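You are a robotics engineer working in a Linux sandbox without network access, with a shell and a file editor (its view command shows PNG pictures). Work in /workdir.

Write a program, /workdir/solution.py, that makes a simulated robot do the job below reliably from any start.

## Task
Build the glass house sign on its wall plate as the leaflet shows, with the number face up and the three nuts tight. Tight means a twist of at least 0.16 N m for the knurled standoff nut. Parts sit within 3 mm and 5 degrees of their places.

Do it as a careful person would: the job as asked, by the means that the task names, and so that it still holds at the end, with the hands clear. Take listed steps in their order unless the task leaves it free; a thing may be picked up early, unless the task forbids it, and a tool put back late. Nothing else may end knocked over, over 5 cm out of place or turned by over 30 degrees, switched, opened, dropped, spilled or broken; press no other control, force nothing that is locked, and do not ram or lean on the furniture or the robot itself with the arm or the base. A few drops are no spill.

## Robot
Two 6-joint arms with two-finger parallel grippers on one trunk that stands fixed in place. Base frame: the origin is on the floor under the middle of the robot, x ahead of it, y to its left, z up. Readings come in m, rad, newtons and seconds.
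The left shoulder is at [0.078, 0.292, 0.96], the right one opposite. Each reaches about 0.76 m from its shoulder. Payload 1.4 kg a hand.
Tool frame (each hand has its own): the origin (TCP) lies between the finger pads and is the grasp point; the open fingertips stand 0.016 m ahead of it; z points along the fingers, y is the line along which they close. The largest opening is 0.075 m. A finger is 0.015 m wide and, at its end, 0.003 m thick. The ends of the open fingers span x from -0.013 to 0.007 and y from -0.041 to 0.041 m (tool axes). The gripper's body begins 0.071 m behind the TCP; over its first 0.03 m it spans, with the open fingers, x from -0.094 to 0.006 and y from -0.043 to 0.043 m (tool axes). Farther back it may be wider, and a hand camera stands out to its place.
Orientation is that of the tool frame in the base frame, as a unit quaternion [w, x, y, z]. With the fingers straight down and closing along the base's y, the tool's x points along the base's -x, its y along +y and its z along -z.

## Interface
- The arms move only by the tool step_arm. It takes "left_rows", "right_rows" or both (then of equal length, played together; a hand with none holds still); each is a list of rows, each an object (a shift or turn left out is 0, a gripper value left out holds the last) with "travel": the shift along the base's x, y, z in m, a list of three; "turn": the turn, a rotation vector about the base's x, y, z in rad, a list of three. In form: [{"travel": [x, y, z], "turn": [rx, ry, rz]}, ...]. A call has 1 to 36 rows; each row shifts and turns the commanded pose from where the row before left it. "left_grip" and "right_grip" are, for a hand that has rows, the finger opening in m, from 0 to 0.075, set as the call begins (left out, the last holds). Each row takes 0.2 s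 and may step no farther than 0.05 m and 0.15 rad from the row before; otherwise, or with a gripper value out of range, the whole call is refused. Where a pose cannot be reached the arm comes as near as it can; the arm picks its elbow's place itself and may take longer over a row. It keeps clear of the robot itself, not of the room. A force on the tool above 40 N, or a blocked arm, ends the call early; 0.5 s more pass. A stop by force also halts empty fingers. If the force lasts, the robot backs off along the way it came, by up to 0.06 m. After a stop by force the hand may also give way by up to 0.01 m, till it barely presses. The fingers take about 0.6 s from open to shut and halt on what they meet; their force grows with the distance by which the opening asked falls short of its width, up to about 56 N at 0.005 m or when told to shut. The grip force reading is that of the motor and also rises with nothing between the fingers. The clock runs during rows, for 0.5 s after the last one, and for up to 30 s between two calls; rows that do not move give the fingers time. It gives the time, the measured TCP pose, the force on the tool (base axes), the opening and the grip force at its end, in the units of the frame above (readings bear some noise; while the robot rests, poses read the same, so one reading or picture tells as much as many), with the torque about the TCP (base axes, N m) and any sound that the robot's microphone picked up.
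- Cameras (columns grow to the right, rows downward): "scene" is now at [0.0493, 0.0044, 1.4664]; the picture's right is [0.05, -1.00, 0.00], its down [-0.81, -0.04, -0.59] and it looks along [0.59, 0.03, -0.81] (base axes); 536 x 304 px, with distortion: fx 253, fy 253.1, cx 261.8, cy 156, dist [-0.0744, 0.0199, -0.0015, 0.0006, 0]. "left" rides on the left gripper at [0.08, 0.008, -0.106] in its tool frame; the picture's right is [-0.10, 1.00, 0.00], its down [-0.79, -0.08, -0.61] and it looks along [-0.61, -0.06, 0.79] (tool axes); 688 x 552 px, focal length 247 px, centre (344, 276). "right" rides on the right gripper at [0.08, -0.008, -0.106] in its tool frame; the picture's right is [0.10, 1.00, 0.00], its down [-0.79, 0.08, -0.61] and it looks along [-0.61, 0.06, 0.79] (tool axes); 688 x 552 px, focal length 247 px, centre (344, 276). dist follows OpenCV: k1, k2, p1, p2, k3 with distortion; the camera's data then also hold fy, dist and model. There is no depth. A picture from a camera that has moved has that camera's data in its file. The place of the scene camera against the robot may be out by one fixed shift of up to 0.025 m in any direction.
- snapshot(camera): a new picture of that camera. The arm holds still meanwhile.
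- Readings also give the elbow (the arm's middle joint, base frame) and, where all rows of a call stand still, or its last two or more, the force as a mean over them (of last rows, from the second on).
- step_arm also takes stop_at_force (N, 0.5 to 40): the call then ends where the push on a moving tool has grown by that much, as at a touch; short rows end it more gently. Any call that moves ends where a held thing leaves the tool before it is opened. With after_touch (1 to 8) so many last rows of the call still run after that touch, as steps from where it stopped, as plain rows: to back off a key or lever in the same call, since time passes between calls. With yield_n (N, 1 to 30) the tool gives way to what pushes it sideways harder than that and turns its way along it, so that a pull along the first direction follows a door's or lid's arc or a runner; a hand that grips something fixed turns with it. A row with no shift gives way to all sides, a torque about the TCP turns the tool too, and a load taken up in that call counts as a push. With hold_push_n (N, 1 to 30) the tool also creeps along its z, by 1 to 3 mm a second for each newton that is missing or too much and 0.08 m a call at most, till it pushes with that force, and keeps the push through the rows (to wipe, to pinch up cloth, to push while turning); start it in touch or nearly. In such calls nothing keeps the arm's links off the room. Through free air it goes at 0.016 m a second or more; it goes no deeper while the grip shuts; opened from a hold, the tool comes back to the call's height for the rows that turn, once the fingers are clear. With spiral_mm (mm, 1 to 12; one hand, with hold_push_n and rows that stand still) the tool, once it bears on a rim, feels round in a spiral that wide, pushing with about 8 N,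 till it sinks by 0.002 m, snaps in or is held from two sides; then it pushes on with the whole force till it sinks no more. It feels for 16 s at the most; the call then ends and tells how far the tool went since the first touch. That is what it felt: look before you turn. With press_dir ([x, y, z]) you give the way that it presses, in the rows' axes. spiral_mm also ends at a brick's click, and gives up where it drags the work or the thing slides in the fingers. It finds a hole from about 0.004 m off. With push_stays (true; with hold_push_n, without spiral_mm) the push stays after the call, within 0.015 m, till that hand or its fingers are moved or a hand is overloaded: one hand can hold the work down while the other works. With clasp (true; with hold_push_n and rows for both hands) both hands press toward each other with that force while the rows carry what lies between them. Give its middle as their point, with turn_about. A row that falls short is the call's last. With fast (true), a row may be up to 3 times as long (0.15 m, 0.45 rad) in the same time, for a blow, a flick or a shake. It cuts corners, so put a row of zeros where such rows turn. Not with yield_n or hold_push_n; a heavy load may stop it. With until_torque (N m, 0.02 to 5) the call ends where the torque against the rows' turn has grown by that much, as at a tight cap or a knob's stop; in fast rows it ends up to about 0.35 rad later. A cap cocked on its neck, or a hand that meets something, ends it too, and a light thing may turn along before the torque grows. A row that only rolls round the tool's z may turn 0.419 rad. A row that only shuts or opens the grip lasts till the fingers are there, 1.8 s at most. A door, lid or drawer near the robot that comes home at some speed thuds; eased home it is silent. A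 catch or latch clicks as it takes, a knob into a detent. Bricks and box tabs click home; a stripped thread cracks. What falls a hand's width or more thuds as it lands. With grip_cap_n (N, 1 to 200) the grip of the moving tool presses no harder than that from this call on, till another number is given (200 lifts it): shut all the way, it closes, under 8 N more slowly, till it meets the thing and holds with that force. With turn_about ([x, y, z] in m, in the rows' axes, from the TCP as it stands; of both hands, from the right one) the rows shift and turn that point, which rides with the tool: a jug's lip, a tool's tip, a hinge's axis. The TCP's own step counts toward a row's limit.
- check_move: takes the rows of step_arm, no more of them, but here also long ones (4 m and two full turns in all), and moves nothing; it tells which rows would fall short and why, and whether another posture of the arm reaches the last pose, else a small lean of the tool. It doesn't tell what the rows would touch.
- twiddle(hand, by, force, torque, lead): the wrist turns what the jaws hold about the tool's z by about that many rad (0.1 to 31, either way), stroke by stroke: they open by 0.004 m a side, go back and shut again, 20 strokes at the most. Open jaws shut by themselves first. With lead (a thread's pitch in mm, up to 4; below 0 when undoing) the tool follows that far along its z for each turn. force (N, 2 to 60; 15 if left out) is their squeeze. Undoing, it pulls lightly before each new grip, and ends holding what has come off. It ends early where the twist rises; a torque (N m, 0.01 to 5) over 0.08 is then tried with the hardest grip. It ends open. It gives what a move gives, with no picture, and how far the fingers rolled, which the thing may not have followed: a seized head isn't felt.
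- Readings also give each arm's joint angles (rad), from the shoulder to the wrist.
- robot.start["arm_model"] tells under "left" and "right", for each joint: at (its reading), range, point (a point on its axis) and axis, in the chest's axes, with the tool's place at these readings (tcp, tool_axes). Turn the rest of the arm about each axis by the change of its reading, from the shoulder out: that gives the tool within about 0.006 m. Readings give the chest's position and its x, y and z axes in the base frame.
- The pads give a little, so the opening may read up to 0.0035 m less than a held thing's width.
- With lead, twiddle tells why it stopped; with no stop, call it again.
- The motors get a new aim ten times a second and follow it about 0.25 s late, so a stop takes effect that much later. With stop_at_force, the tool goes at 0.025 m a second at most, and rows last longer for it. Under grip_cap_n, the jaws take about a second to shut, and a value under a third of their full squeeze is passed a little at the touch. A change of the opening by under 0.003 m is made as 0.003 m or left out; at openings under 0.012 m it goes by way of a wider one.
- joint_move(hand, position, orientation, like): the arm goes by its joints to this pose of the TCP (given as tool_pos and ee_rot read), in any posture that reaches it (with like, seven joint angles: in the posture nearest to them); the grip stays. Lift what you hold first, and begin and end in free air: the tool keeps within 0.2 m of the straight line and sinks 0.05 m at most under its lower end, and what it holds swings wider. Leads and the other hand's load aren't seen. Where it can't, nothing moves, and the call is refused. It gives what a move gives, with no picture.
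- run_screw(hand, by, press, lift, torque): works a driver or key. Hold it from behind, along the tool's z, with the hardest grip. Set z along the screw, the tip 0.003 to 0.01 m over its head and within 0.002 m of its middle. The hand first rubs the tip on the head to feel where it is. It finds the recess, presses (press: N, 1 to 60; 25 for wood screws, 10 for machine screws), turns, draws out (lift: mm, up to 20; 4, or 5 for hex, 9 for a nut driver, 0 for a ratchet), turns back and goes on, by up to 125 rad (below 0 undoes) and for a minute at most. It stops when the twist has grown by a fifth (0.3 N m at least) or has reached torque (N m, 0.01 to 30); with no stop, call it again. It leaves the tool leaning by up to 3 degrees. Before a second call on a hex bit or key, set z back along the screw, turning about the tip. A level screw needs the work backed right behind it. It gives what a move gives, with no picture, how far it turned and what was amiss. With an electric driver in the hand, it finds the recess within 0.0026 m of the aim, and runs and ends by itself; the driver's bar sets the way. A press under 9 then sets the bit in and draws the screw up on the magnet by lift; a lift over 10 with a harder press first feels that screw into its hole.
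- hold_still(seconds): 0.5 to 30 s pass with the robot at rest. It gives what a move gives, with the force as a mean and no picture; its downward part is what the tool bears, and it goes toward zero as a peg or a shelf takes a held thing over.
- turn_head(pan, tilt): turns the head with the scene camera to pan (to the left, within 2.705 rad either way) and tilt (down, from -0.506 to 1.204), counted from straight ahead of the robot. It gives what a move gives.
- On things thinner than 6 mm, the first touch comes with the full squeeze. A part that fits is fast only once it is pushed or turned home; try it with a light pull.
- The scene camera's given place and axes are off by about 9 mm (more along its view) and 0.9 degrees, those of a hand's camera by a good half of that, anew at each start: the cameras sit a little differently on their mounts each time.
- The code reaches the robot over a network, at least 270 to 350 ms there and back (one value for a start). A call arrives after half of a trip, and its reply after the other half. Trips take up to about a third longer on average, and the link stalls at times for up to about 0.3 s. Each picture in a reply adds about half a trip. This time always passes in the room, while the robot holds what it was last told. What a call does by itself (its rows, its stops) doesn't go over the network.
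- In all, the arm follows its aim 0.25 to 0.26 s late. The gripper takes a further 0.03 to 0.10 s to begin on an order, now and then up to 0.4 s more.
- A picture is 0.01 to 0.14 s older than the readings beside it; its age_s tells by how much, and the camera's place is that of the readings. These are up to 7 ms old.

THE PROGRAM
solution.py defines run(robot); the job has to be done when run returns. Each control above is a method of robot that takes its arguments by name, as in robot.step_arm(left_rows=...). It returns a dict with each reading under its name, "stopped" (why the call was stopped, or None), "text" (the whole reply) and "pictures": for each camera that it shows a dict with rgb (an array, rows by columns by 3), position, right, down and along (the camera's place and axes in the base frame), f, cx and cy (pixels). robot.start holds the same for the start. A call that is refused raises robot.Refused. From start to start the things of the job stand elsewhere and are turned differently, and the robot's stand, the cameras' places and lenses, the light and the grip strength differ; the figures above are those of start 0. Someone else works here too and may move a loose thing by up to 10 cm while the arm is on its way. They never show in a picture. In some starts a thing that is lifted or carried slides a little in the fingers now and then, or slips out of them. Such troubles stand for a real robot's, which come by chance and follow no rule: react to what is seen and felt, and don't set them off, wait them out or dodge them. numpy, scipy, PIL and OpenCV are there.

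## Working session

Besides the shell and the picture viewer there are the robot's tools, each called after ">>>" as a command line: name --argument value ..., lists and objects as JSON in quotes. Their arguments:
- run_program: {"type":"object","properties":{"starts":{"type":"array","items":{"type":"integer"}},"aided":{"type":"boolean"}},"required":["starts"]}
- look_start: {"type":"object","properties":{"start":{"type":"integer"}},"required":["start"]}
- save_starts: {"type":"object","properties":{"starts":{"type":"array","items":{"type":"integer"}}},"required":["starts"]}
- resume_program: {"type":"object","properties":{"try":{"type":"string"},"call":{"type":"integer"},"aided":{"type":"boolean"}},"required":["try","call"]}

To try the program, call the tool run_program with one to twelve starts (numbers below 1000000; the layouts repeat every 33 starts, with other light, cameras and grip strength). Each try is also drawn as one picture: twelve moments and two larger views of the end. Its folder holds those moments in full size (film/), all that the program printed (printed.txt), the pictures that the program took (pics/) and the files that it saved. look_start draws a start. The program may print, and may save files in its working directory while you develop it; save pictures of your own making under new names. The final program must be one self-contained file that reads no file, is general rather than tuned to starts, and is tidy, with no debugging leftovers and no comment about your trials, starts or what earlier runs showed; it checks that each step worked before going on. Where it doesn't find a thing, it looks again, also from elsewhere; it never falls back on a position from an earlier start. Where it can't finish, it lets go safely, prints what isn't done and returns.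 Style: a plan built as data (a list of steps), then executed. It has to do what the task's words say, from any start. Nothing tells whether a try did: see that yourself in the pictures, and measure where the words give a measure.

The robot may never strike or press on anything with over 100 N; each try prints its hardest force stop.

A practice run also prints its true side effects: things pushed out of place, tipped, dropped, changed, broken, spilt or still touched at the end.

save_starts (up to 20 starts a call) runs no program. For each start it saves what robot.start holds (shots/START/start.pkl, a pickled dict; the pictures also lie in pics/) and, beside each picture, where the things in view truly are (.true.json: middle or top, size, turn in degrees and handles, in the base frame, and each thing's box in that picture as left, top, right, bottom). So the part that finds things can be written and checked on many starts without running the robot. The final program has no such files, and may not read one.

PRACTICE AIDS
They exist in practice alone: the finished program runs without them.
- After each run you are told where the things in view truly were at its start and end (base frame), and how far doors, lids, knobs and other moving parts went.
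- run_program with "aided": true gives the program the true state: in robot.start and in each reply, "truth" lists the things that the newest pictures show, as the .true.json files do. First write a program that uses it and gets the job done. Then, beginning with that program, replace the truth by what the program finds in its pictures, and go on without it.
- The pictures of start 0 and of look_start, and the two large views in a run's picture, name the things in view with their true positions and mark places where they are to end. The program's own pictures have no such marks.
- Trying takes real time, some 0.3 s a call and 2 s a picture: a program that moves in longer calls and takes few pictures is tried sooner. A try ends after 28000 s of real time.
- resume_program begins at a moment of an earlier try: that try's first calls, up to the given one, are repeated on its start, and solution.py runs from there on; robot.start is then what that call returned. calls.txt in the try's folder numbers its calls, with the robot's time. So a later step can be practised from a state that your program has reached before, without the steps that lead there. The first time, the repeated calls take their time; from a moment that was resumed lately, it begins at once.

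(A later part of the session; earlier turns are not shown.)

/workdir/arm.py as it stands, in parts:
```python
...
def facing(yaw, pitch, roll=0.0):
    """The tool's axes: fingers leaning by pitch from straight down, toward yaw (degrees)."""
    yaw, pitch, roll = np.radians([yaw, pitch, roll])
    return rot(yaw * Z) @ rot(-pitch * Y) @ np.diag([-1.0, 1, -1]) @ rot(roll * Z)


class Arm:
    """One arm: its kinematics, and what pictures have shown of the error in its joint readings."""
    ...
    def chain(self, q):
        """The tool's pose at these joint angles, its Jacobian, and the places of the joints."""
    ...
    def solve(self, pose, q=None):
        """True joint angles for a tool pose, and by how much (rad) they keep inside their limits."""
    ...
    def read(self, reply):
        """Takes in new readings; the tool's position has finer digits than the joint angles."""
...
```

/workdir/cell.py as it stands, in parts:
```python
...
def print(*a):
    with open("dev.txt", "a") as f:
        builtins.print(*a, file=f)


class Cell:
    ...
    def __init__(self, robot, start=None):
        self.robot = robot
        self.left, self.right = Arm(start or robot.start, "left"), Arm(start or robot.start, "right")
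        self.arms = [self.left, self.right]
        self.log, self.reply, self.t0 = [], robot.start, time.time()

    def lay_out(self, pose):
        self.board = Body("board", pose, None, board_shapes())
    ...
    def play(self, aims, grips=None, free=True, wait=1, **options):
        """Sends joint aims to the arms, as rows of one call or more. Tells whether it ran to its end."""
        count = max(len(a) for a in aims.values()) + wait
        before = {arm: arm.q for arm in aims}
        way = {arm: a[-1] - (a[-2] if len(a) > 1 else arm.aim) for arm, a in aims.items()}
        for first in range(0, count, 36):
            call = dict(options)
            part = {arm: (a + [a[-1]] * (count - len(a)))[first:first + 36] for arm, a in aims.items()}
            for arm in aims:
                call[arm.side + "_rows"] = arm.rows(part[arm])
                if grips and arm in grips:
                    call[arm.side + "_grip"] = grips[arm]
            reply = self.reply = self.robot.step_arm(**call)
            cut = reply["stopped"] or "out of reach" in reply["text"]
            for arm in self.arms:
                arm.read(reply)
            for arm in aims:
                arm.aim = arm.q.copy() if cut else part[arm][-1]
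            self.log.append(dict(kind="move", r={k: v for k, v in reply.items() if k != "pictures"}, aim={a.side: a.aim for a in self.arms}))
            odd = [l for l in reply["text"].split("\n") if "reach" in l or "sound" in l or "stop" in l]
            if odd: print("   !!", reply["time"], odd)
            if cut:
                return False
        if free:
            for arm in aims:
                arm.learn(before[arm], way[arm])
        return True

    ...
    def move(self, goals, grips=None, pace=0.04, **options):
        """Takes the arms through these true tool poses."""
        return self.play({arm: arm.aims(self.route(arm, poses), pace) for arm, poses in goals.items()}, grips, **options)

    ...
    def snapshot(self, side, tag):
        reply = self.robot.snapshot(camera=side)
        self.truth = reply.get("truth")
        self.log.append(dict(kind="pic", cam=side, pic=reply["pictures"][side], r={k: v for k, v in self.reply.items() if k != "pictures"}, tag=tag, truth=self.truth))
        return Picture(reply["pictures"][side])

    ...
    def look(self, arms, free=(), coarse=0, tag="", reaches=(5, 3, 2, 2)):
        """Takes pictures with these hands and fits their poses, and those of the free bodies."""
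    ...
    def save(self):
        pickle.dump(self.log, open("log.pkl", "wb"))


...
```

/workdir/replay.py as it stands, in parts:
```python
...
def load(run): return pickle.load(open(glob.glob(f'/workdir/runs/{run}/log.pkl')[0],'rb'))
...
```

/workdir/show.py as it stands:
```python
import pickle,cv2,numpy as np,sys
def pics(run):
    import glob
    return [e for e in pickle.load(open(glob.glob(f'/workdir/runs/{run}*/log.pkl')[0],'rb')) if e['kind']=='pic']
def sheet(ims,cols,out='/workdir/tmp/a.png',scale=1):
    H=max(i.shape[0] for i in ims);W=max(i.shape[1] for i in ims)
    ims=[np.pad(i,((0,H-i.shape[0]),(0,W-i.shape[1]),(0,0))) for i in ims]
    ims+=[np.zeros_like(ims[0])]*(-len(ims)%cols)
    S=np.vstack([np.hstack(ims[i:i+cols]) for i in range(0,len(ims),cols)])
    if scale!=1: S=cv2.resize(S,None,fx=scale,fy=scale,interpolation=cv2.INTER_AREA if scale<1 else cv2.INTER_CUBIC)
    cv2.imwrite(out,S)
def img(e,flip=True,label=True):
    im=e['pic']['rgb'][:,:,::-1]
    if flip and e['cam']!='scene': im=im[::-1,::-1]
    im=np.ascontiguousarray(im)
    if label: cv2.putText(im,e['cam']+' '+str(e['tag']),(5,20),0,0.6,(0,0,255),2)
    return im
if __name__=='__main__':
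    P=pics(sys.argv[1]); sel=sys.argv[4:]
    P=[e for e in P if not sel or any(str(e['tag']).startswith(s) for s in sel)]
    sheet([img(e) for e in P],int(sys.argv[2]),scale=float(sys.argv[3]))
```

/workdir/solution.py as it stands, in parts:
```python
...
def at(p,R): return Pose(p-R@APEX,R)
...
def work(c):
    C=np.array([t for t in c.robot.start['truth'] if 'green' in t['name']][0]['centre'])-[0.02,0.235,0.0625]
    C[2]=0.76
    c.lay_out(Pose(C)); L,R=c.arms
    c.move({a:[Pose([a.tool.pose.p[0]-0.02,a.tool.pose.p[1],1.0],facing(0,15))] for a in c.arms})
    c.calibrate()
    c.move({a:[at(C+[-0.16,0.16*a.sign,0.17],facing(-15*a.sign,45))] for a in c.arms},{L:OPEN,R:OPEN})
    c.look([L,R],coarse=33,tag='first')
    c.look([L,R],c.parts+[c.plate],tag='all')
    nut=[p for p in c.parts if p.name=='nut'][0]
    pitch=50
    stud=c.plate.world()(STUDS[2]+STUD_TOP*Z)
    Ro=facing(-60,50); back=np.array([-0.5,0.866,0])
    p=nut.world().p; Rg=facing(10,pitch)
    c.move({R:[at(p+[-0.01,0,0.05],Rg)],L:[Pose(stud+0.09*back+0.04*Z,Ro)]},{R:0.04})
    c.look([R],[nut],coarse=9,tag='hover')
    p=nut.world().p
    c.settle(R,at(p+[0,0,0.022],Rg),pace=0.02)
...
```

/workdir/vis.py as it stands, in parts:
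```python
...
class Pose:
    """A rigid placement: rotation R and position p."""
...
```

```bash
cd /workdir && cat runs/009_start0/dev.txt | cut -c1-260
```

```text
mount left [5.2 1.0 -2.2 ; 0.1 -0.0 -0.2] [1.0, 0.95, 0.99]
mount right [1.1 -3.3 -7.3 ; 0.1 -0.1 0.2] [0.97, 0.98, 0.78]
look first | left [-3.7 -0.6 5.2 ; 0.1 -1.9 1.4] ag [0.8, 0.74] | right [-4.4 -1.0 3.4 ; 1.8 -0.6 -1.8] ag [0.8, 0.74]
look all | left [0.0 0.0 0.0 ; -0.0 0.0 -0.0] ag [0.81, 0.76] | right [-0.0 0.0 0.0 ; 0.0 -0.0 0.0] ag [0.81, 0.76] | long [0.0 0.1 -0.1 ; 0.0 -0.0 -0.0] ag [0.9, 0.65] | long [-0.0 0.1 -0.1 ; -0.0 -0.0 0.0] ag [0.93, 0.64] | long [0.2 0.0 0.0 ; -0.0 0.0 -0.0]
look hover | right [-1.4 0.5 -1.6 ; 0.1 0.1 0.1] ag [0.7] | nut [1.0 0.6 0.0 ; -0.0 0.0 0.0] ag [0.68]
  settle right [[0.7, -0.6, 1.2], [0.1, 0.3, -1.7], [-1.5, -1.2, -1.2]]
look near | right [1.7 0.7 -0.8 ; 0.0 0.2 0.0] ag [0.6] | nut [2.5 1.5 0.0 ; -0.0 0.1 0.0] ag [0.76]
  settle right [[3.8, 1.1, 2.8], [-5.7, -1.8, -4.1], [3.8, 2.0, 3.1]]
look at | right [0.4 -1.3 -0.2 ; -0.0 -0.1 -0.1] ag [0.56] | nut [1.2 0.3 0.0 ; -0.0 0.1 0.0] ag [0.78]
{'centre': [0.47, -0.206, 0.767], 'yaw': 0.0, 'tilt': 0} [ 0.4744 -0.2038  0.76  ]
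grip 0.0212 11.7
look shut | right [0.1 0.5 -0.2 ; -0.0 -0.0 0.0] ag [0.54] | nut [-0.3 0.1 -0.1 ; 0.0 1.1 -0.1] ag [0.73]
{'centre': [0.47, -0.204, 0.768], 'yaw': 1.0, 'tilt': 0}
look over | right [-1.9 -1.2 -4.3 ; -0.1 0.0 -0.3] ag [0.81, 0.76] | left [-1.3 3.5 -3.9 ; 0.2 0.2 0.1] ag [0.81, 0.76]
look over | right [0.0 -0.0 -0.0 ; 0.0 -0.0 0.0] ag [0.8, 0.77] | left [-0.0 -0.0 -0.0 ; 0.0 -0.0 0.0] ag [0.8, 0.77] | nut [-0.1 -0.0 -0.7 ; 0.0 -0.0 -0.0] ag [0.23, 0.19] | plate [0.2 -0.1 0.1 ; 0.0 -0.2 -0.0] ag [0.68, 0.73]
  nut-stud [-3.2 -4.4 15.7] tilt [0.3 0.3] {'centre': [0.57, -0.048, 0.906], 'yaw': 18.0, 'tilt': 1} F [-6.1 -3.7 -0.9] [0.02, -0.02, 0.03] 0.0212
  settle right [[-0.1, -0.6, -3.9], [1.8, -0.0, -1.5], [-0.6, -0.1, -0.3]]
look dz5 | right [0.2 -0.1 -1.3 ; -0.0 0.0 0.0] ag [0.79, 0.77] | left [0.0 -0.1 -0.0 ; 0.0 -0.0 0.0] ag [0.79, 0.77] | nut [0.2 0.0 -1.0 ; 0.0 -0.3 -0.0] ag [0.33, 0.4] | plate [0.1 -0.1 0.1 ; -0.0 -0.1 0.2] ag [0.66, 0.71]
  nut-stud [-1.3 -0.4 3.7] tilt [-0.1  0. ] {'centre': [0.572, -0.044, 0.894], 'yaw': 18.0, 'tilt': 1} F [ 1.9  0.  -1.9] [0.0, -0.03, 0.01] 0.0212
  settle right [[2.5, 0.4, 5.6], [-1.8, 2.4, -2.7], [-1.2, -1.1, -1.0]]
look dz3 | right [-0.9 2.9 1.2 ; 0.0 -0.2 0.4] ag [0.77, 0.77] | left [0.1 0.2 0.0 ; -0.0 0.0 0.0] ag [0.77, 0.77] | nut [0.1 0.0 -1.1 ; -0.0 -1.0 0.0] ag [0.43, 0.95] | plate [-0.2 0.1 0.1 ; -0.1 -0.0 -0.3] ag [0.56, 0.68]
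  nut-stud [-2.7 1.0 3.7] tilt [-0.5 -0.4] {'centre': [0.571, -0.042, 0.893], 'yaw': 18.0, 'tilt': 0} F [-4.8 -1.6 -2.6] [0.02, -0.12, -0.01] 0.0212
  settle right [[0.2, 0.8, 3.4], [0.3, 0.2, 0.6], [0.8, 0.6, 1.3]]
look dz2 | right [0.6 -2.7 -1.3 ; 0.0 0.2 -0.3] ag [0.79, 0.77] | left [-0.1 -0.2 -0.0 ; -0.0 -0.0 -0.0] ag [0.79, 0.77] | nut [0.4 -0.0 -1.0 ; -0.0 -1.7 0.0] ag [0.43, 0.94] | plate [0.2 -0.2 -0.0 ; 0.1 -0.0 0.2] ag [0.68, 0.69]
  nut-stud [0.2 -2.3 2.4] tilt [-1.7 -0.6] {'centre': [0.575, -0.045, 0.892], 'yaw': 18.0, 'tilt': 0} F [ 0.8  0.4 -0.1] [0.06, -0.01, 0.02] 0.0212
  settle right [[-0.3, -1.0, -0.5]]
look dz0 | right [-0.3 0.1 0.3 ; 0.0 -0.1 -0.0] ag [0.81, 0.75] | left [-0.1 -0.0 -0.1 ; -0.0 0.1 0.1] ag [0.81, 0.75] | nut [0.5 -0.1 1.0 ; -0.1 -1.2 0.1] ag [0.48, 0.95] | plate [-0.1 0.1 -0.0 ; -0.0 0.0 0.5] ag [0.7, 0.68]
  nut-stud [-0.4 -0.7 -1.1] tilt [-1.1 -0.7] {'centre': [0.575, -0.043, 0.888], 'yaw': 24.0, 'tilt': 0} F [-3.5 -2.2 -0.5] [0.08, -0.06, 0.0] 0.021
  settle right [[-0.3, -0.8, 0.9]]
look dz-2 | right [-0.3 0.1 0.1 ; 0.1 0.0 0.0] ag [0.81, 0.77] | left [-0.0 0.0 -0.0 ; -0.0 -0.0 0.0] ag [0.81, 0.77] | nut [-0.1 0.1 0.3 ; -0.0 -1.5 0.0] ag [0.47, 0.95] | plate [0.0 -0.0 0.0 ; -0.0 -0.0 0.0] ag [0.71, 0.69]
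  nut-stud [-0.6 -0.6 -1.2] tilt [-1.1 -0.6] {'centre': [0.575, -0.043, 0.888], 'yaw': 24.0, 'tilt': 0} F [-3.7 -2.2  0. ] [0.05, -0.07, 0.03] 0.021
  settle right [[-0.6, -0.6, 2.8]]
look dz-4 | right [0.2 -0.0 0.1 ; -0.1 -0.0 -0.1] ag [0.81, 0.77] | left [-0.0 0.0 0.0 ; -0.0 -0.0 0.0] ag [0.81, 0.77] | nut [-0.1 0.1 0.0 ; 0.0 -1.5 -0.0] ag [0.5, 0.95] | plate [0.1 0.0 0.0 ; 0.0 0.0 0.0] ag [0.74, 0.69]
  nut-stud [-0.6 -0.4 -1.1] tilt [-1.2 -0.6] {'centre': [0.576, -0.043, 0.888], 'yaw': 24.0, 'tilt': 0} F [-4.7 -2.8  1.6] [0.04, -0.05, 0.02] 0.021
  settle right [[-0.6, -0.8, 4.9]]
look dz-6 | right [-0.3 0.2 0.1 ; 0.0 -0.0 0.0] ag [0.82, 0.77] | left [-0.0 0.0 0.1 ; -0.0 -0.0 0.0] ag [0.82, 0.77] | nut [-0.0 0.1 0.3 ; -0.0 -1.0 0.0] ag [0.46, 0.95] | plate [-0.0 0.0 0.1 ; 0.0 -0.0 0.0] ag [0.74, 0.68]
  nut-stud [-0.6 -0.4 -1.3] tilt [-1.  -0.6] {'centre': [0.576, -0.043, 0.888], 'yaw': 25.0, 'tilt': 0} F [-4.2 -2.3  0.1] [0.06, -0.02, -0.01] 0.021
look swung | right [-0.5 0.7 -1.1 ; -0.0 0.1 0.2] ag [0.73, 0.76] | left [0.0 0.1 -0.0 ; -0.0 0.0 0.0] ag [0.73, 0.76] | nut [-0.3 -0.0 -0.2 ; -0.0 -0.5 0.0] ag [0.38, 0.9] | plate [-0.4 -0.5 -0.0 ; 0.0 -0.0 -0.7] ag [0.59, 0.66]
  nut-stud [-0.6 0.0 -1.0] tilt [-1.5 -0.2] {'centre': [0.575, -0.044, 0.888], 'yaw': -5.0, 'tilt': 0} F [-2.7 -2.9  0.4] [0.05, -0.02, 0.05] 0.021
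look open | right [-0.1 0.5 -0.2 ; 0.1 0.0 -0.0] ag [0.72, 0.76] | left [0.1 0.0 -0.0 ; 0.0 -0.0 0.0] ag [0.72, 0.76] | nut [0.1 0.6 0.1 ; 0.5 -1.3 0.0] ag [0.33, 0.7] | plate [0.0 -0.0 0.0 ; -0.0 -0.0 -0.1] ag [0.58, 0.69]
  nut-stud [-0.3 0.1 -0.7] tilt [-2.8 -0.7] {'centre': [0.575, -0.044, 0.888], 'yaw': -5.0, 'tilt': 0} F [ 0.6 -0.7  0. ] [-0.02, 0.01, 0.03] 0.0321
  settle right [[1.5, -0.8, -3.6], [-0.7, 1.5, 3.4]]
look back0 | right [0.8 -3.5 0.6 ; -0.2 0.2 -0.3] ag [0.76] | nut [0.1 0.4 -0.7 ; -2.5 2.3 0.0] ag [0.76] | plate [-0.0 0.0 0.1 ; 0.2 -0.0 -0.2] ag [0.67]
  nut-stud [-0.0 0.7 -1.4] tilt [-0.6  1.9] {'centre': [0.575, -0.044, 0.888], 'yaw': -5.0, 'tilt': 0} F [ 2.3  1.7 -0.7] [-0.01, 0.0, -0.03] 0.0321
grip 0.0221 [-0.2 -0.3 -0.2] [0.07, -0.06, 0.07]
turned 0.0221 [-7.7 -5.   0.3] [0.09, -0.06, 0.03]
look turned0 | right [0.7 0.4 0.2 ; -0.1 -0.0 0.0] ag [0.69, 0.76] | left [0.0 0.2 -0.0 ; 0.1 -0.0 0.0] ag [0.69, 0.76] | nut [-0.5 -0.6 0.4 ; 1.6 -1.5 -0.0] ag [0.43, 0.89] | plate [0.0 -0.2 -0.0 ; -0.1 0.1 -0.3] ag [0.53, 0.65]
  nut-stud [-0.5 -0.2 -1.1] tilt [-2.1  0.3] {'centre': [0.574, -0.044, 0.888], 'yaw': -66.0, 'tilt': 0} F [-2.  -2.6 -0.9] [0.03, -0.02, 0.06] 0.0319
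  settle right [[-0.4, 0.2, -0.9], [-1.3, -1.0, -1.4]]
look back1 | right [-0.2 -0.8 0.3 ; -0.0 0.0 -0.0] ag [0.74] | nut [0.1 0.2 -0.3 ; -1.7 2.3 0.0] ag [0.68] | plate [-0.1 -0.2 0.1 ; 0.2 -0.0 -0.2] ag [0.67]
  nut-stud [-0.1 0.6 -1.4] tilt [0.2 1.9] {'centre': [0.574, -0.044, 0.888], 'yaw': -66.0, 'tilt': 0} F [-4.  -2.  -0.9] [0.03, -0.12, 0.08] 0.0319
grip 0.0225 [-1.1 -1.   0.2] [0.08, 0.01, 0.05]
turned 0.0225 [-0.4 -2.4  0.1] [0.03, 0.05, 0.1]
look turned1 | right [-0.1 0.2 0.0 ; 0.0 -0.0 0.0] ag [0.69, 0.77] | left [0.1 -0.1 0.1 ; -0.0 -0.0 -0.0] ag [0.69, 0.77] | nut [-0.2 -1.0 0.1 ; 0.8 -0.6 -0.0] ag [0.33, 0.93] | plate [-0.2 0.0 -0.1 ; -0.2 0.1 -0.1] ag [0.52, 0.69]
  nut-stud [-0.2 -1.0 -1.4] tilt [-0.4  1.2] {'centre': [0.574, -0.044, 0.888], 'yaw': -124.0, 'tilt': 0} F [-0.4 -0.3 -0.2] [0.04, -0.09, 0.03] 0.0323
  settle right [[-1.5, -0.5, -4.3], [1.5, 0.6, 4.5]]
look back2 | right [0.2 0.5 -0.1 ; -0.1 -0.1 0.0] ag [0.77] | nut [-0.2 0.3 -0.3 ; -1.8 1.1 0.0] ag [0.7] | plate [0.1 -0.2 0.1 ; 0.2 0.0 0.1] ag [0.68]
  nut-stud [-0.5 -0.0 -1.7] tilt [0.7 3. ] {'centre': [0.574, -0.044, 0.888], 'yaw': -124.0, 'tilt': 0} F [ 0.   0.7 -1.2] [0.05, -0.02, 0.0] 0.0323
grip 0.021 [0.8 0.8 0.5] [0.0, 0.06, 0.02]
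turned 0.021 [-2.4 -3.  -0.8] [-0.01, -0.09, 0.07]
look turned2 | right [0.2 -0.1 0.0 ; -0.0 0.0 0.0] ag [0.69, 0.75] | left [-0.0 -0.1 0.1 ; -0.0 -0.0 -0.0] ag [0.69, 0.75] | nut [0.2 -0.4 -0.2 ; 1.9 -1.3 0.0] ag [0.45, 0.81] | plate [-0.1 -0.0 -0.1 ; -0.2 0.0 0.3] ag [0.53, 0.64]
  nut-stud [-0.5 -0.6 -1.9] tilt [-0.6  1.1] {'centre': [0.574, -0.044, 0.888], 'yaw': 177.0, 'tilt': 0} F [-0.5 -1.6 -1. ] [0.05, -0.07, 0.11] 0.0319
  settle right [[0.3, -1.4, 0.4], [0.7, 1.1, 0.6]]
look back3 | right [0.2 -0.3 0.1 ; 0.1 0.0 -0.1] ag [0.76] | nut [0.1 0.2 -0.1 ; -1.5 1.2 -0.0] ag [0.71] | plate [0.0 -0.4 0.1 ; 0.1 -0.0 0.0] ag [0.67]
  nut-stud [-0.4 0.3 -2.0] tilt [0.6 2.6] {'centre': [0.574, -0.044, 0.888], 'yaw': 177.0, 'tilt': 0} F [ 0.7  0.5 -0.1] [-0.01, -0.01, 0.0] 0.0319
grip 0.0223 [ 0.7  0.2 -0.7] [-0.05, -0.06, -0.04]
turned 0.0223 [-2.4 -1.9  0.8] [0.03, -0.07, 0.05]
look turned3 | right [0.1 -0.2 -0.1 ; -0.0 -0.0 -0.1] ag [0.7, 0.75] | left [0.0 0.0 0.0 ; -0.0 0.0 0.0] ag [0.7, 0.75] | nut [-0.1 -0.2 0.0 ; 0.7 -1.2 -0.0] ag [0.39, 0.88] | plate [-0.1 0.4 -0.1 ; -0.2 0.0 -0.1] ag [0.52, 0.63]
  nut-stud [-0.4 -0.8 -2.0] tilt [-0.6  1.8] {'centre': [0.574, -0.044, 0.888], 'yaw': 116.0, 'tilt': 0} F [-0.8 -2.4 -0.5] [0.05, -0.05, 0.05] 0.0321
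  settle right [[2.1, 1.1, 3.8], [-1.0, -1.7, -3.7]]
look back4 | right [-1.1 1.5 0.5 ; -0.0 0.0 0.2] ag [0.67] | nut [0.0 0.1 0.2 ; -0.6 1.0 0.0] ag [0.68] | plate [0.2 1.7 0.0 ; -0.3 0.0 -1.1] ag [0.46]
  nut-stud [0.2 -3.4 -2.1] tilt [0.5 2.4] {'centre': [0.574, -0.044, 0.888], 'yaw': 116.0, 'tilt': 0} F [1.8 0.8 0.2] [0.0, 0.0, 0.07] 0.0321
grip 0.0225 [ 0.6  0.6 -0.4] [0.0, 0.06, 0.03]
turned 0.0225 [-0.6 -1.6  0.3] [-0.09, -0.04, 0.08]
look turned4 | right [-0.3 -0.4 0.2 ; 0.1 -0.1 0.2] ag [0.71, 0.75] | left [-0.1 -0.1 -0.1 ; 0.0 -0.0 -0.0] ag [0.71, 0.75] | nut [0.5 -0.9 -0.4 ; 0.8 -0.3 -0.0] ag [0.32, 1.0] | plate [-0.4 -1.8 -0.1 ; 0.1 -0.1 0.8] ag [0.5, 0.65]
  nut-stud [0.7 -2.0 -2.3] tilt [0.2 1.6] {'centre': [0.574, -0.044, 0.887], 'yaw': 60.0, 'tilt': 0} F [-0.9 -1.9 -1.1] [0.02, -0.06, 0.07] 0.0323
real 659.9554059505463
```

```bash
cd /workdir && export OMP_NUM_THREADS=1 && python3 replay.py 009_start0 4 5 36 r 1 near at shut dz5 dz2 dz-6 turned0 back1
```

```text
(no output)
```

View /workdir/tmp/a.png

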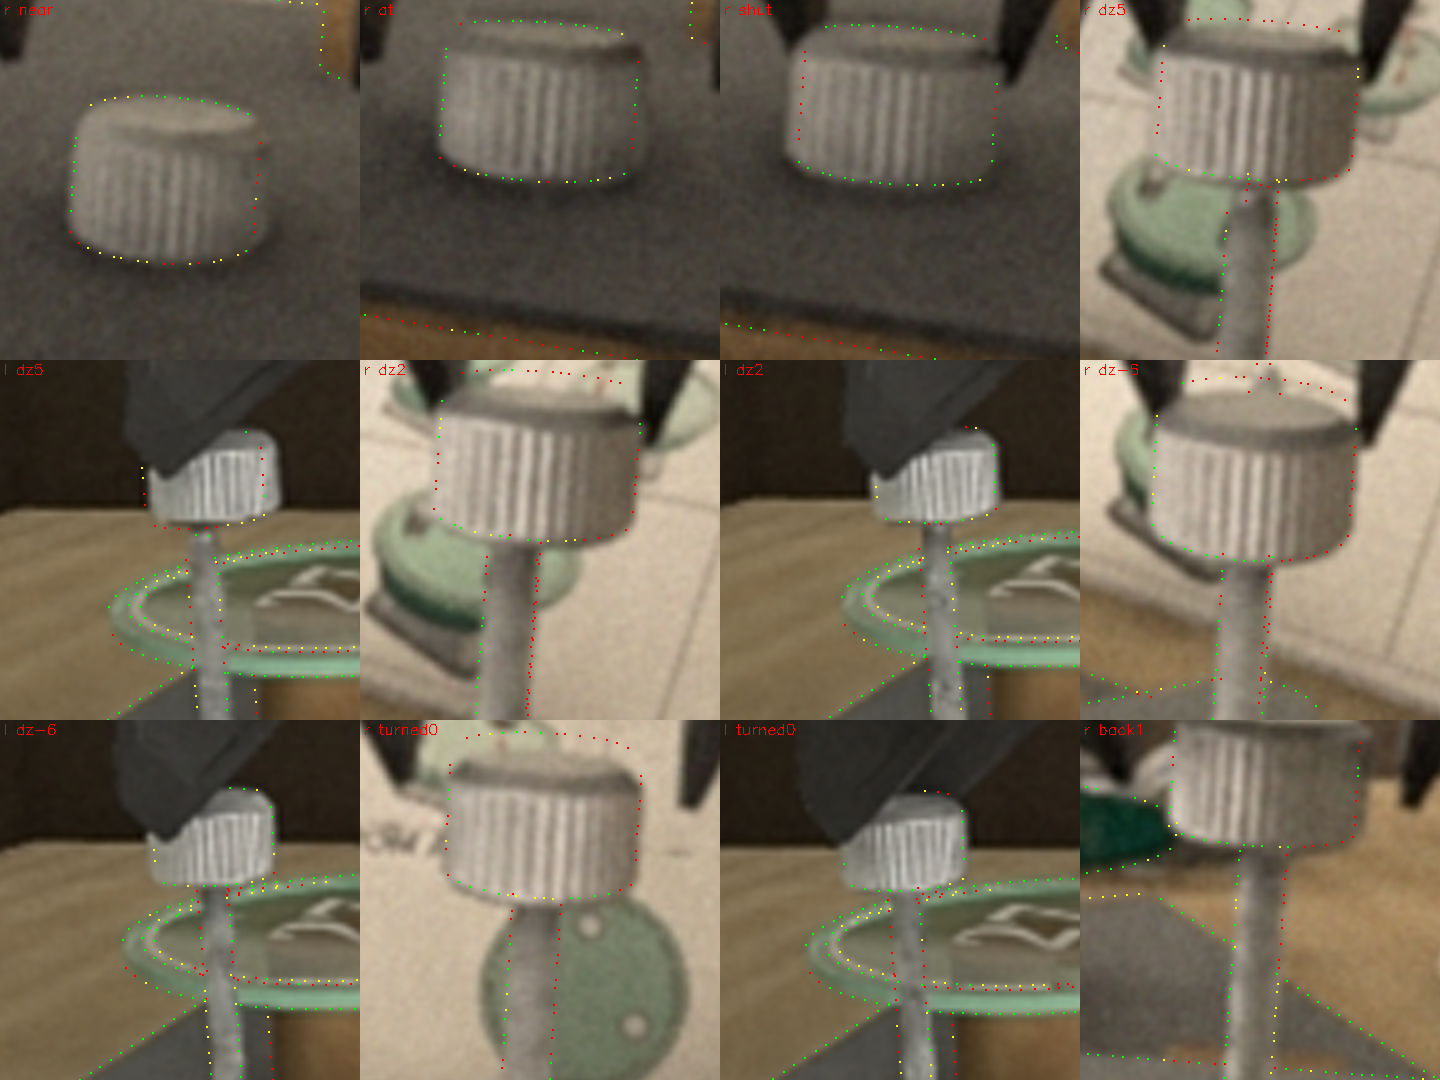

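```bash
cd /workdir && export OMP_NUM_THREADS=1 && cat > s2.py <<'E'
from replay import *
np.set_printoptions(linewidth=220,suppress=True,precision=2,formatter={'float':lambda v:'%6.2f'%v})
run=sys.argv[1]; L=[e for e in load(run) if e['kind']=='move']; d=pickle.load(open(f'shots/{int(run.split("start")[1])%33}/start.pkl','rb'))
a=Arm(d,'right'); last=None
for i,e in enumerate(L[:int(sys.argv[3])]):
    a.read(e['r']); aim=e['aim']['right']
    if last is not None and i>=int(sys.argv[2]): print(i,'daim',np.degrees(aim-last[1]),'dq',np.degrees(a.q-last[0]),'lag',np.degrees(a.q-aim),e['r']['time'])
    last=(a.q.copy(),aim)
E
python3 s2.py 009_start0 6 27; python3 s2.py 009_start2 6 26; tail -1 runs/009_start2/dev.txt
```

```text
6 daim [ -7.67  18.54  17.63 -40.05  -2.25  -4.74] dq [ -7.32  18.41  17.13 -39.30  -1.92  -4.69] lag [  0.20  -0.59  -0.18   0.60   0.11   0.03] 20.4
7 daim [ -0.50   7.83  -2.69  -6.03  -0.05   0.55] dq [ -0.65   7.68  -1.96  -6.23  -0.14   0.16] lag [  0.05  -0.74   0.56   0.40   0.03  -0.35] 22.5
8 daim [  0.45   0.15  -0.08   0.80   0.53  -0.50] dq [  0.28   0.53  -0.27   0.22   0.35   0.13] lag [ -0.12  -0.37   0.37  -0.17  -0.15   0.27] 23.8
9 daim [ -0.43  -1.13   0.85  -0.48  -0.70  -0.18] dq [ -0.24  -0.36   0.53  -0.23  -0.31  -0.41] lag [  0.07   0.41   0.04   0.07   0.24   0.05] 25.0
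10 daim [  0.55   4.37  -0.72  -3.94   0.66   0.73] dq [  0.27   3.60  -0.49  -4.16   0.23   0.29] lag [ -0.21  -0.37   0.26  -0.15  -0.19  -0.40] 27.0
11 daim [ -0.23  -0.27   1.10   0.82  -0.27  -0.21] dq [ -0.08  -0.03   0.87   1.11  -0.01   0.00] lag [ -0.06  -0.13   0.03   0.14   0.07  -0.18] 28.2
12 daim [  0.36   0.23  -1.09  -1.49   0.06  -0.02] dq [  0.16   0.01  -0.84  -1.23  -0.08  -0.01] lag [ -0.26  -0.34   0.28   0.40  -0.07  -0.17] 29.4
13 daim [  0.00   0.00   0.00   0.00   0.00   0.00] dq [  0.22   0.09  -0.06  -0.38   0.21   0.00] lag [ -0.04  -0.24   0.22   0.02   0.15  -0.17] 33.7
14 daim [  3.98 -28.00 -13.61  42.74   2.95   2.89] dq [  4.24 -27.61 -13.04  42.53   2.86   2.92] lag [  0.22   0.14   0.79  -0.19   0.05  -0.13] 36.3
15 daim [  7.93  33.99 -38.16   1.85  -6.70  -5.93] dq [  7.67  33.01 -37.97   2.30  -6.47  -5.73] lag [ -0.04  -0.84   0.97   0.26   0.28   0.07] 38.3
16 daim [  0.20   1.54   1.05  -2.97  -0.13   0.53] dq [  0.13   2.09  -0.03  -1.79  -0.12   0.40] lag [ -0.11  -0.29  -0.11   1.44   0.29  -0.06] 42.4
17 daim [  0.07  -1.31   0.43  -0.58   0.16  -0.75] dq [ -0.02  -0.19   0.37  -1.11  -0.11  -0.57] lag [ -0.20   0.82  -0.17   0.91   0.03   0.11] 43.6
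18 daim [  0.09  -0.36   0.06   1.13   0.10   0.70] dq [  0.09  -0.37   0.04   0.73   0.01   0.17] lag [ -0.21   0.81  -0.19   0.51  -0.06  -0.42] 44.9
19 daim [ -0.17   1.14  -1.15   0.17   0.09   0.14] dq [ -0.10   0.20  -1.11   0.36   0.11   0.40] lag [ -0.13  -0.13  -0.15   0.70  -0.04  -0.16] 47.2
20 daim [  0.39   0.18   1.28  -0.78  -0.32  -0.70] dq [  0.37   0.31   1.02  -0.63  -0.16  -0.57] lag [ -0.15  -0.01  -0.41   0.85   0.11  -0.03] 48.6
21 daim [ -0.58  -0.89  -1.05   1.05   0.58   0.75] dq [ -0.34  -0.15  -0.44   1.01   0.15   0.52] lag [  0.10   0.73   0.20   0.82  -0.32  -0.26] 49.9
22 daim [ -0.17   1.68  -1.57   1.33   0.11  -0.51] dq [  0.02   0.46  -1.17   0.71   0.51  -0.23] lag [  0.29  -0.49   0.60   0.20   0.09   0.03] 52.2
23 daim [ -0.19   0.46  -0.40   0.62  -0.84   0.59] dq [ -0.37   0.53  -0.71   0.94  -1.01   0.28] lag [  0.11  -0.42   0.28   0.53  -0.08  -0.29] 53.4
24 daim [  0.48  -0.83   0.98  -0.92   1.04  -0.57] dq [  0.35  -0.09   0.19  -0.44   1.13  -0.17] lag [ -0.02   0.33  -0.50   1.02   0.01   0.11] 54.6
25 daim [  0.08   2.19  -3.61   3.89  -0.90  -0.13] dq [ -0.04   1.34  -2.71   3.19  -0.62  -0.12] lag [ -0.15  -0.52   0.40   0.31   0.29   0.12] 57.0
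26 daim [ -0.03   0.96  -2.11   2.47   0.45  -0.06] dq [  0.06   1.03  -2.69   3.23   0.21  -0.11] lag [ -0.07  -0.45  -0.18   1.07   0.05   0.07] 59.4
6 daim [-10.94  20.13  20.06 -43.98  -5.39  -2.90] dq [-10.70  20.08  19.42 -43.31  -4.97  -2.58] lag [  0.36  -0.23  -0.26   0.37   0.34   0.17] 19.9
7 daim [ -0.43   9.55  -2.22  -7.97  -0.28  -0.23] dq [ -0.47   9.65  -1.91  -8.03  -0.32  -0.18] lag [  0.32  -0.13   0.05   0.31   0.30   0.22] 22.0
8 daim [  0.31  -0.86   1.01   0.66   0.41  -0.05] dq [  0.26  -0.21   0.70   0.27   0.36   0.01] lag [  0.27   0.51  -0.25  -0.08   0.26   0.29] 23.2
9 daim [ -0.52   0.87  -1.01  -0.81  -0.77  -0.07] dq [ -0.39   0.27  -0.70  -0.38  -0.58   0.00] lag [  0.41  -0.09   0.06   0.35   0.44   0.36] 24.4
10 daim [  0.57   4.33   1.16  -4.49   0.78   0.55] dq [  0.26   4.43   0.82  -4.70   0.30   0.28] lag [  0.09   0.01  -0.28   0.15  -0.03   0.09] 26.4
11 daim [ -0.09  -0.86  -0.98   0.81  -0.02  -0.61] dq [  0.03  -0.32  -0.47   0.39   0.27  -0.40] lag [  0.22   0.55   0.24  -0.27   0.26   0.31] 27.6
12 daim [ -0.10   0.98   0.81  -0.78  -0.23   0.66] dq [ -0.19   0.34   0.19  -0.38  -0.39   0.28] lag [  0.13  -0.09  -0.38   0.13   0.10  -0.07] 28.8
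13 daim [  0.00   0.00   0.00   0.00   0.00   0.00] dq [ -0.00   0.02   0.39  -0.08   0.00  -0.00] lag [  0.13  -0.07   0.01   0.05   0.10  -0.07] 32.5
14 daim [  5.11 -33.73 -16.25  49.52   4.06   2.90] dq [  5.05 -33.52 -15.65  49.54   3.92   2.69] lag [  0.07   0.15   0.61   0.07  -0.04  -0.28] 35.0
15 daim [  7.31  36.18 -33.19  -4.67  -9.48  -7.52] dq [  7.13  35.97 -33.65  -3.86  -9.18  -7.10] lag [ -0.11  -0.07   0.15   0.88   0.26   0.14] 37.0
16 daim [  0.53   0.63   2.47  -3.17   0.51   0.70] dq [  0.50   0.52   2.11  -3.01   0.16   0.40] lag [ -0.13  -0.19  -0.21   1.04  -0.08  -0.15] 41.0
17 daim [ -0.03   0.11  -0.96  -0.16  -0.53  -0.59] dq [  0.08   0.20  -0.65  -0.37  -0.28  -0.40] lag [ -0.02  -0.10   0.11   0.83   0.17   0.03] 42.2
18 daim [ -0.05  -0.85   1.01   0.81   0.63   0.70] dq [ -0.01  -0.11   0.91   0.32   0.37   0.24] lag [  0.02   0.64   0.01   0.34  -0.09  -0.43] 43.4
19 daim [  0.33   0.93  -1.07  -0.97  -0.49   0.18] dq [  0.29   0.06  -0.48  -0.94  -0.25   0.39] lag [ -0.02  -0.23   0.60   0.36   0.15  -0.21] 45.7
20 daim [ -0.55   0.11   0.73   1.18   0.64  -0.66] dq [ -0.25   0.09   0.33   0.59   0.56  -0.23] lag [  0.28  -0.26   0.21  -0.22   0.08   0.22] 46.9
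21 daim [  0.16  -0.21  -0.92  -0.39  -0.80   0.27] dq [ -0.00   0.04  -0.90   0.40  -0.80   0.11] lag [  0.11  -0.01   0.23   0.57   0.08   0.06] 48.1
22 daim [ -0.39  -0.66   2.36  -2.12   0.77  -0.33] dq [ -0.36  -0.03   1.82  -2.25   0.39  -0.11] lag [  0.14   0.61  -0.31   0.43  -0.30   0.27] 50.7
23 daim [  0.44  -0.11  -0.78   0.73  -0.50   0.53] dq [  0.28  -0.14   0.02   0.11  -0.17  -0.00] lag [ -0.03   0.57   0.49  -0.19   0.03  -0.26] 51.9
24 daim [ -0.43   0.67  -0.14  -0.14   0.55   0.09] dq [ -0.25   0.03  -0.26   0.42   0.54   0.28] lag [  0.15  -0.07   0.37   0.36   0.02  -0.07] 53.1
25 daim [  0.36   0.51  -0.40   0.83  -0.78  -0.72] dq [  0.08   0.42  -0.37   0.13  -0.66  -0.45] lag [ -0.12  -0.17   0.39  -0.34   0.14   0.20] 55.4
real 850.166330575943
```

```bash
cd /workdir && cp solution.py x1.py && python3 - <<'E'
s=open('cell.py').read()
s=s.replace('''            reply = self.reply = self.robot.step_arm(**call)
''','''            t = time.time()
            reply = self.reply = self.robot.step_arm(**call)
            self.spent["move"] += time.time() - t
''').replace('''        reply = self.robot.snapshot(camera=side)
''','''        t = time.time()
        reply = self.robot.snapshot(camera=side)
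        self.spent["pic"] += time.time() - t
        self.spent["pics"] += 1
''').replace("robot.start, time.time()\n","robot.start, time.time()\n        self.spent = dict(move=0, pic=0, pics=0)\n").replace('''        pickle.dump(self.log''','''        print("real", round(time.time() - self.t0), "cpu", round(time.process_time()), self.spent, "sim", self.reply.get("time"))
        pickle.dump(self.log''')
open('cell.py','w').write(s)
s=open('x1.py').read()
s=s[:s.index("    nut=[p for")]+'''    c.move({a:[at(C+[-0.07,0.08*a.sign,0.16],facing(-25*a.sign,50))] for a in c.arms})
    c.look([L,R],coarse=9,tag='b')
    q0={a:a.aim.copy() for a in c.arms}
    S=np.array([1,1,-1,1,1,1.])
    def go(l,r,**k): c.play({L:[q0[L]+np.radians(x)*S for x in np.atleast_1d(l)],R:[q0[R]+np.radians(x)*S for x in np.atleast_1d(r)]},**k)
    seq=list(range(1,9))+list(range(7,-9,-1))+list(range(-7,1))
    for n,i in enumerate(seq):
        go(0.1*i,0.2*i)
        if n%4==3: c.look([R],tag='s%d'%i)
    for i in (2,-1,3,0,1,-2,0):
        d=np.array([1,-0.85,0.7,-0.55,0.4,-0.3,0.2,-0.1,0])
        go(0.3*i+d*0.8,0.3*i+d*1.3)
        c.look([R],tag='d%d'%i)
    for i in (2,-1,3,0,1,-2,0):
        go(np.r_[[0.3*i-1.5]*2,0.3*i+np.linspace(-1.2,0,6)],np.r_[[0.3*i-1.5]*2,0.3*i+np.linspace(-0.75,0,2),[0.3*i]*4])
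'''
open('solution.py','w').write(s)
E
```

```text
(no output)
```

>>> run_program --starts '[0]' --aided true

```text
start 0: the program ran to its end; ended at 107 s after 80 calls; force stops 0; side effects: none; picture: runs/010_start0/film.png
truly, at the start (base frame, m): green drilled disc middle [0.62, 0.235, 0.822], turned -90.0 degrees; clear number disc middle [0.62, -0.235, 0.822], turned -90.0 degrees; long standoff barrel middle [0.47, 0.206, 0.774], turned 0.0 degrees; short standoff barrel middle [0.47, 0.05, 0.768], turned 0.0 degrees; white nylon bush middle [0.47, -0.05, 0.772], turned 0.0 degrees; long standoff barrel middle [0.47, 0.258, 0.774], turned 0.0 degrees; short standoff barrel middle [0.47, 0.102, 0.768], turned 0.0 degrees; white nylon bush middle [0.47, -0.102, 0.772], turned 0.0 degrees; long standoff barrel middle [0.47, 0.31, 0.774], turned 0.0 degrees; short standoff barrel middle [0.47, 0.154, 0.768], turned 0.0 degrees; white nylon bush middle [0.47, -0.154, 0.772], turned 0.0 degrees; knurled standoff nut middle [0.47, -0.206, 0.767], turned 0.0 degrees; knurled standoff nut middle [0.47, -0.258, 0.767], turned 0.0 degrees; knurled standoff nut middle [0.47, -0.31, 0.767], turned 0.0 degrees; steel wall plate middle [0.612, 0.0, 0.847], turned -90.0 degrees; sign work board middle [0.58, 0.0, 0.78], turned -90.0 degrees
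truly, at the end (base frame, m): green drilled disc middle [0.62, 0.235, 0.822], turned -90.0 degrees; clear number disc middle [0.62, -0.235, 0.822], turned -90.0 degrees; long standoff barrel middle [0.47, 0.206, 0.774], turned 0.0 degrees; short standoff barrel middle [0.47, 0.05, 0.768], turned 0.0 degrees; white nylon bush middle [0.47, -0.05, 0.772], turned 0.0 degrees; long standoff barrel middle [0.47, 0.258, 0.774], turned 0.0 degrees; short standoff barrel middle [0.47, 0.102, 0.768], turned 0.0 degrees; white nylon bush middle [0.47, -0.102, 0.772], turned 0.0 degrees; long standoff barrel middle [0.47, 0.31, 0.774], turned 0.0 degrees; short standoff barrel middle [0.47, 0.154, 0.768], turned 0.0 degrees; white nylon bush middle [0.47, -0.154, 0.772], turned 0.0 degrees; knurled standoff nut middle [0.47, -0.206, 0.767], turned 0.0 degrees; knurled standoff nut middle [0.47, -0.258, 0.767], turned 0.0 degrees; knurled standoff nut middle [0.47, -0.31, 0.767], turned 0.0 degrees; steel wall plate middle [0.612, 0.0, 0.847], turned -90.0 degrees; sign work board middle [0.58, 0.0, 0.78], turned -90.0 degrees
```

```bash
cd /workdir && export OMP_NUM_THREADS=1 && cat > s3.py <<'E'
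from replay import *
np.set_printoptions(linewidth=220,suppress=True,precision=2,formatter={'float':lambda v:'%5.2f'%v})
run=sys.argv[1]; log=load(run); d=pickle.load(open(f'shots/{int(run.split("start")[1])%33}/start.pkl','rb'))
A=[Arm(d,'left'),Arm(d,'right')]; n=0; S=np.array([1,1,-1,1,1,1.]); o0=None
for e in log:
    if e['kind']=='move':
        n+=1
        for a in A: a.read(e['r'])
        if n==7: q0=[e['aim'][a.side] for a in A]
        if n>=7: print('\n',n,*['%5.2f %s'%(np.degrees(e['aim'][a.side]-q)[0],np.degrees(a.q-e['aim'][a.side])*S) for a,q in zip(A,q0)],end='')
    if e['kind']=='fitted' and n>=7:
        b=e['state'][0][-3]; T=Pose(b[1],b[2]); o=A[1].solve(T,A[1].q)[0]-A[1].q
        if o0 is None: o0=o
        print(' off',np.degrees(o-o0)*S,(A[1].chain(A[1].q)[1][:3]@(o-o0)*1e3).round(1),end='')
E
python3 s3.py 010_start0; echo; tail -2 runs/010_start0/dev.txt
```

```text
 7  0.00 [-0.06 -0.34 -0.19  0.68  0.49  0.10]  0.00 [-0.22 -0.61 -0.61  0.12  0.04  0.09] off [ 0.00  0.00 -0.00  0.00  0.00  0.00] [ 0.00  0.00  0.00]
 8  0.10 [-0.04 -0.18  0.04  0.55  0.39 -0.00]  0.20 [-0.11 -0.51 -0.47 -0.03 -0.07 -0.11]
 9  0.20 [-0.07 -0.27 -0.06  0.28  0.28 -0.10]  0.40 [-0.08 -0.19  0.02  0.12 -0.14 -0.08]
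 10  0.30 [-0.16 -0.36 -0.16  0.18  0.18 -0.20]  0.60 [-0.19 -0.33 -0.19 -0.07 -0.33 -0.17]
 11  0.40 [-0.18 -0.41 -0.27 -0.01  0.09 -0.30]  0.80 [-0.24 -0.30 -0.11  0.02 -0.45 -0.30] off [ 0.01  0.03 -0.01 -0.05 -0.12 -0.11] [-0.10  0.40 -0.20]
 12  0.50 [-0.19 -0.17  0.08  0.32 -0.00 -0.06]  1.00 [-0.37 -0.37 -0.36 -0.27 -0.63 -0.39]
 13  0.60 [-0.06 -0.21  0.11  0.23 -0.01 -0.16]  1.20 [-0.13 -0.21 -0.15 -0.06 -0.16 -0.19]
 14  0.70 [-0.15 -0.29  0.01  0.13 -0.11 -0.26]  1.40 [-0.27 -0.39 -0.37 -0.25 -0.34 -0.28]
 15  0.80 [-0.14 -0.38 -0.09  0.02 -0.21 -0.30]  1.60 [-0.40 -0.35 -0.29 -0.17 -0.52 -0.37] off [-0.01  0.08  0.02 -0.09 -0.11 -0.13] [ 0.20  0.30 -0.30]
 16  0.70 [-0.09 -0.26  0.01  0.11 -0.13 -0.19]  1.40 [-0.18 -0.20  0.05  0.07 -0.22 -0.17]
 17  0.60 [-0.02 -0.12  0.22  0.31 -0.02 -0.10]  1.20 [-0.07  0.05  0.29  0.33 -0.14  0.04]
 18  0.50 [ 0.07 -0.00  0.34  0.40  0.08  0.00]  1.00 [ 0.10  0.24  0.48  0.53  0.07  0.23]
 19  0.40 [ 0.08  0.07  0.40  0.38  0.08  0.10]  0.80 [ 0.15  0.40  0.32  0.22  0.25  0.33] off [ 0.25  0.11  0.03 -0.08 -0.08 -0.11] [-0.70  2.30 -0.60]
 20  0.30 [ 0.14  0.17  0.48  0.50  0.19  0.14]  0.60 [ 0.16  0.48  0.24  0.23  0.16  0.01]
 21  0.20 [ 0.19  0.28  0.59  0.59  0.27  0.25]  0.40 [ 0.20  0.65  0.44  0.44  0.34  0.10]
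 22  0.10 [ 0.24  0.32  0.15 -0.01  0.39  0.34]  0.20 [ 0.16  0.82  0.64  0.65  0.34  0.12]
 23  0.00 [ 0.32  0.37  0.12  0.08  0.49  0.44]  0.00 [ 0.05  0.52  0.37  0.15  0.05  0.03] off [ 0.29  0.10  0.05 -0.02 -0.03 -0.12] [-0.90  2.50 -0.50]
 24 -0.10 [ 0.35  0.48  0.25  0.16  0.58  0.43] -0.20 [ 0.14  0.60  0.49  0.32  0.17  0.01]
 25 -0.20 [ 0.32  0.34  0.10  0.22  0.50  0.02] -0.40 [ 0.22  0.72  0.74  0.59  0.26  0.20]
 26 -0.30 [ 0.23  0.22 -0.08 -0.01  0.33 -0.00] -0.60 [ 0.05  0.36  0.21  0.22 -0.07 -0.11]
 27 -0.40 [ 0.27  0.41  0.08  0.13  0.42  0.10] -0.80 [ 0.06  0.57  0.43  0.45  0.02  0.09] off [ 0.27  0.09  0.02 -0.00 -0.07 -0.08] [-1.00  2.40 -0.60]
 28 -0.50 [ 0.29  0.50  0.17  0.24  0.50  0.20] -1.00 [ 0.12  0.42  0.34  0.54  0.17  0.23]
 29 -0.60 [ 0.34  0.56  0.27  0.35  0.62  0.30] -1.20 [ 0.20  0.67  0.55  0.72  0.37  0.32]
 30 -0.70 [ 0.29  0.64  0.39  0.55  0.60  0.40] -1.40 [ 0.02  0.45  0.19  0.11 -0.06  0.23]
 31 -0.80 [ 0.08  0.34 -0.11 -0.27  0.31  0.10] -1.60 [-0.00  0.42  0.28  0.23 -0.02  0.20] off [ 0.28  0.04  0.02  0.03 -0.08 -0.06] [-1.10  2.50 -0.30]
 32 -0.70 [ 0.03  0.29 -0.12  0.11  0.21 -0.00] -1.40 [-0.08  0.20  0.04  0.07 -0.18  0.00]
 33 -0.60 [ 0.13  0.12 -0.30 -0.07  0.19 -0.10] -1.20 [-0.17  0.06 -0.09  0.00 -0.38 -0.20]
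 34 -0.50 [-0.02  0.03 -0.39 -0.18  0.11 -0.20] -1.00 [-0.28 -0.18 -0.33 -0.27 -0.57 -0.28]
 35 -0.40 [-0.05 -0.07 -0.47 -0.25  0.02 -0.19] -0.80 [-0.23 -0.26 -0.21 -0.01 -0.40 -0.08] off [ 0.03 -0.04 -0.02  0.03 -0.00 -0.11] [-0.20  0.10  0.20]
 36 -0.30 [-0.11 -0.13 -0.06  0.10 -0.09 -0.29] -0.60 [-0.28 -0.51 -0.44 -0.18 -0.46 -0.17]
 37 -0.20 [-0.12 -0.25 -0.20 -0.08 -0.18 -0.39] -0.40 [-0.34 -0.63 -0.62 -0.38 -0.65 -0.31]
 38 -0.10 [-0.22 -0.35 -0.30 -0.18 -0.28 -0.49] -0.20 [-0.27 -0.22 -0.08  0.08 -0.17 -0.28]
 39  0.00 [-0.21 -0.16 -0.09 -0.00 -0.23 -0.07]  0.00 [-0.30 -0.43 -0.31 -0.18 -0.26 -0.37] off [-0.02  0.03  0.03 -0.00 -0.14 -0.15] [ 0.10  0.20 -0.00]
 40  0.60 [ 0.09 -0.05 -0.19  0.01  0.21 -0.10]  0.60 [ 0.00 -0.09 -0.07 -0.04  0.06  0.12] off [ 0.15  0.08  0.03 -0.05 -0.17 -0.13] [-0.50  1.60 -0.40]
 41 -0.30 [ 0.03  0.25  0.11  0.29  0.09 -0.17] -0.30 [-0.08 -0.00 -0.01  0.01  0.05  0.10] off [ 0.24  0.06  0.05  0.03 -0.08 -0.07] [-0.90  2.20 -0.20]
 42  0.90 [-0.01 -0.07 -0.17 -0.10  0.09 -0.05]  0.90 [ 0.02  0.07 -0.10  0.09  0.16  0.11] off [ 0.16  0.10  0.06 -0.06 -0.08 -0.11] [-0.30  1.70 -0.30]
 43  0.00 [-0.10  0.25  0.01  0.20 -0.11 -0.30]  0.00 [ 0.01  0.05  0.22  0.48 -0.02  0.03] off [ 0.10  0.09  0.02 -0.06 -0.10 -0.15] [-0.20  1.10 -0.50]
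 44  0.30 [-0.03  0.08  0.01  0.02  0.00 -0.26]  0.30 [ 0.01 -0.13 -0.15  0.03 -0.15 -0.10] off [ 0.09  0.13  0.04 -0.04 -0.09 -0.05] [-0.20  1.00 -0.70]
 45 -0.60 [-0.09  0.17 -0.20  0.09  0.10 -0.10] -0.60 [-0.07 -0.18  0.06  0.26 -0.07 -0.17] off [ 0.10  0.08  0.06  0.01 -0.10 -0.07] [-0.30  1.20 -0.30]
 46  0.00 [-0.15 -0.16 -0.40 -0.19 -0.21 -0.07]  0.00 [-0.02  0.01 -0.23 -0.07 -0.16  0.04] off [ 0.09  0.11  0.08 -0.00 -0.15 -0.09] [-0.20  1.20 -0.40]
 47  0.60 [-0.32 -0.44 -0.60 -0.31 -0.42 -0.15]  0.60 [-0.32 -0.66 -0.54 -0.46 -0.44 -0.28]
 48 -0.30 [-0.22 -0.50 -0.81 -0.61 -0.20 -0.29] -0.30 [-0.07 -0.34 -0.52 -0.46 -0.07 -0.01]
 49  0.90 [-0.15 -0.33 -0.17  0.20 -0.02 -0.29]  0.90 [-0.10 -0.48 -0.47 -0.47 -0.11 -0.07]
 50  0.00 [-0.42 -0.56 -0.74 -0.50 -0.50 -0.36]  0.00 [-0.17 -0.38 -0.52 -0.65 -0.38 -0.31]
 51  0.30 [-0.30 -0.58 -0.65 -0.37 -0.29 -0.25]  0.30 [-0.34 -0.53 -0.22 -0.06 -0.53 -0.22]
 52 -0.60 [-0.14 -0.58 -0.82 -0.58 -0.18 -0.28] -0.60 [-0.09 -0.80 -0.54 -0.36  0.05 -0.11]
 53  0.00 [-0.29 -0.25 -0.29 -0.13 -0.33 -0.30]  0.00 [-0.16 -0.32  0.08  0.12 -0.15 -0.19]
real 193 cpu 5 {'move': 146.51436948776245, 'pic': 42.41746258735657, 'pics': 27} sim 107.2
real 192.79947543144226
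```

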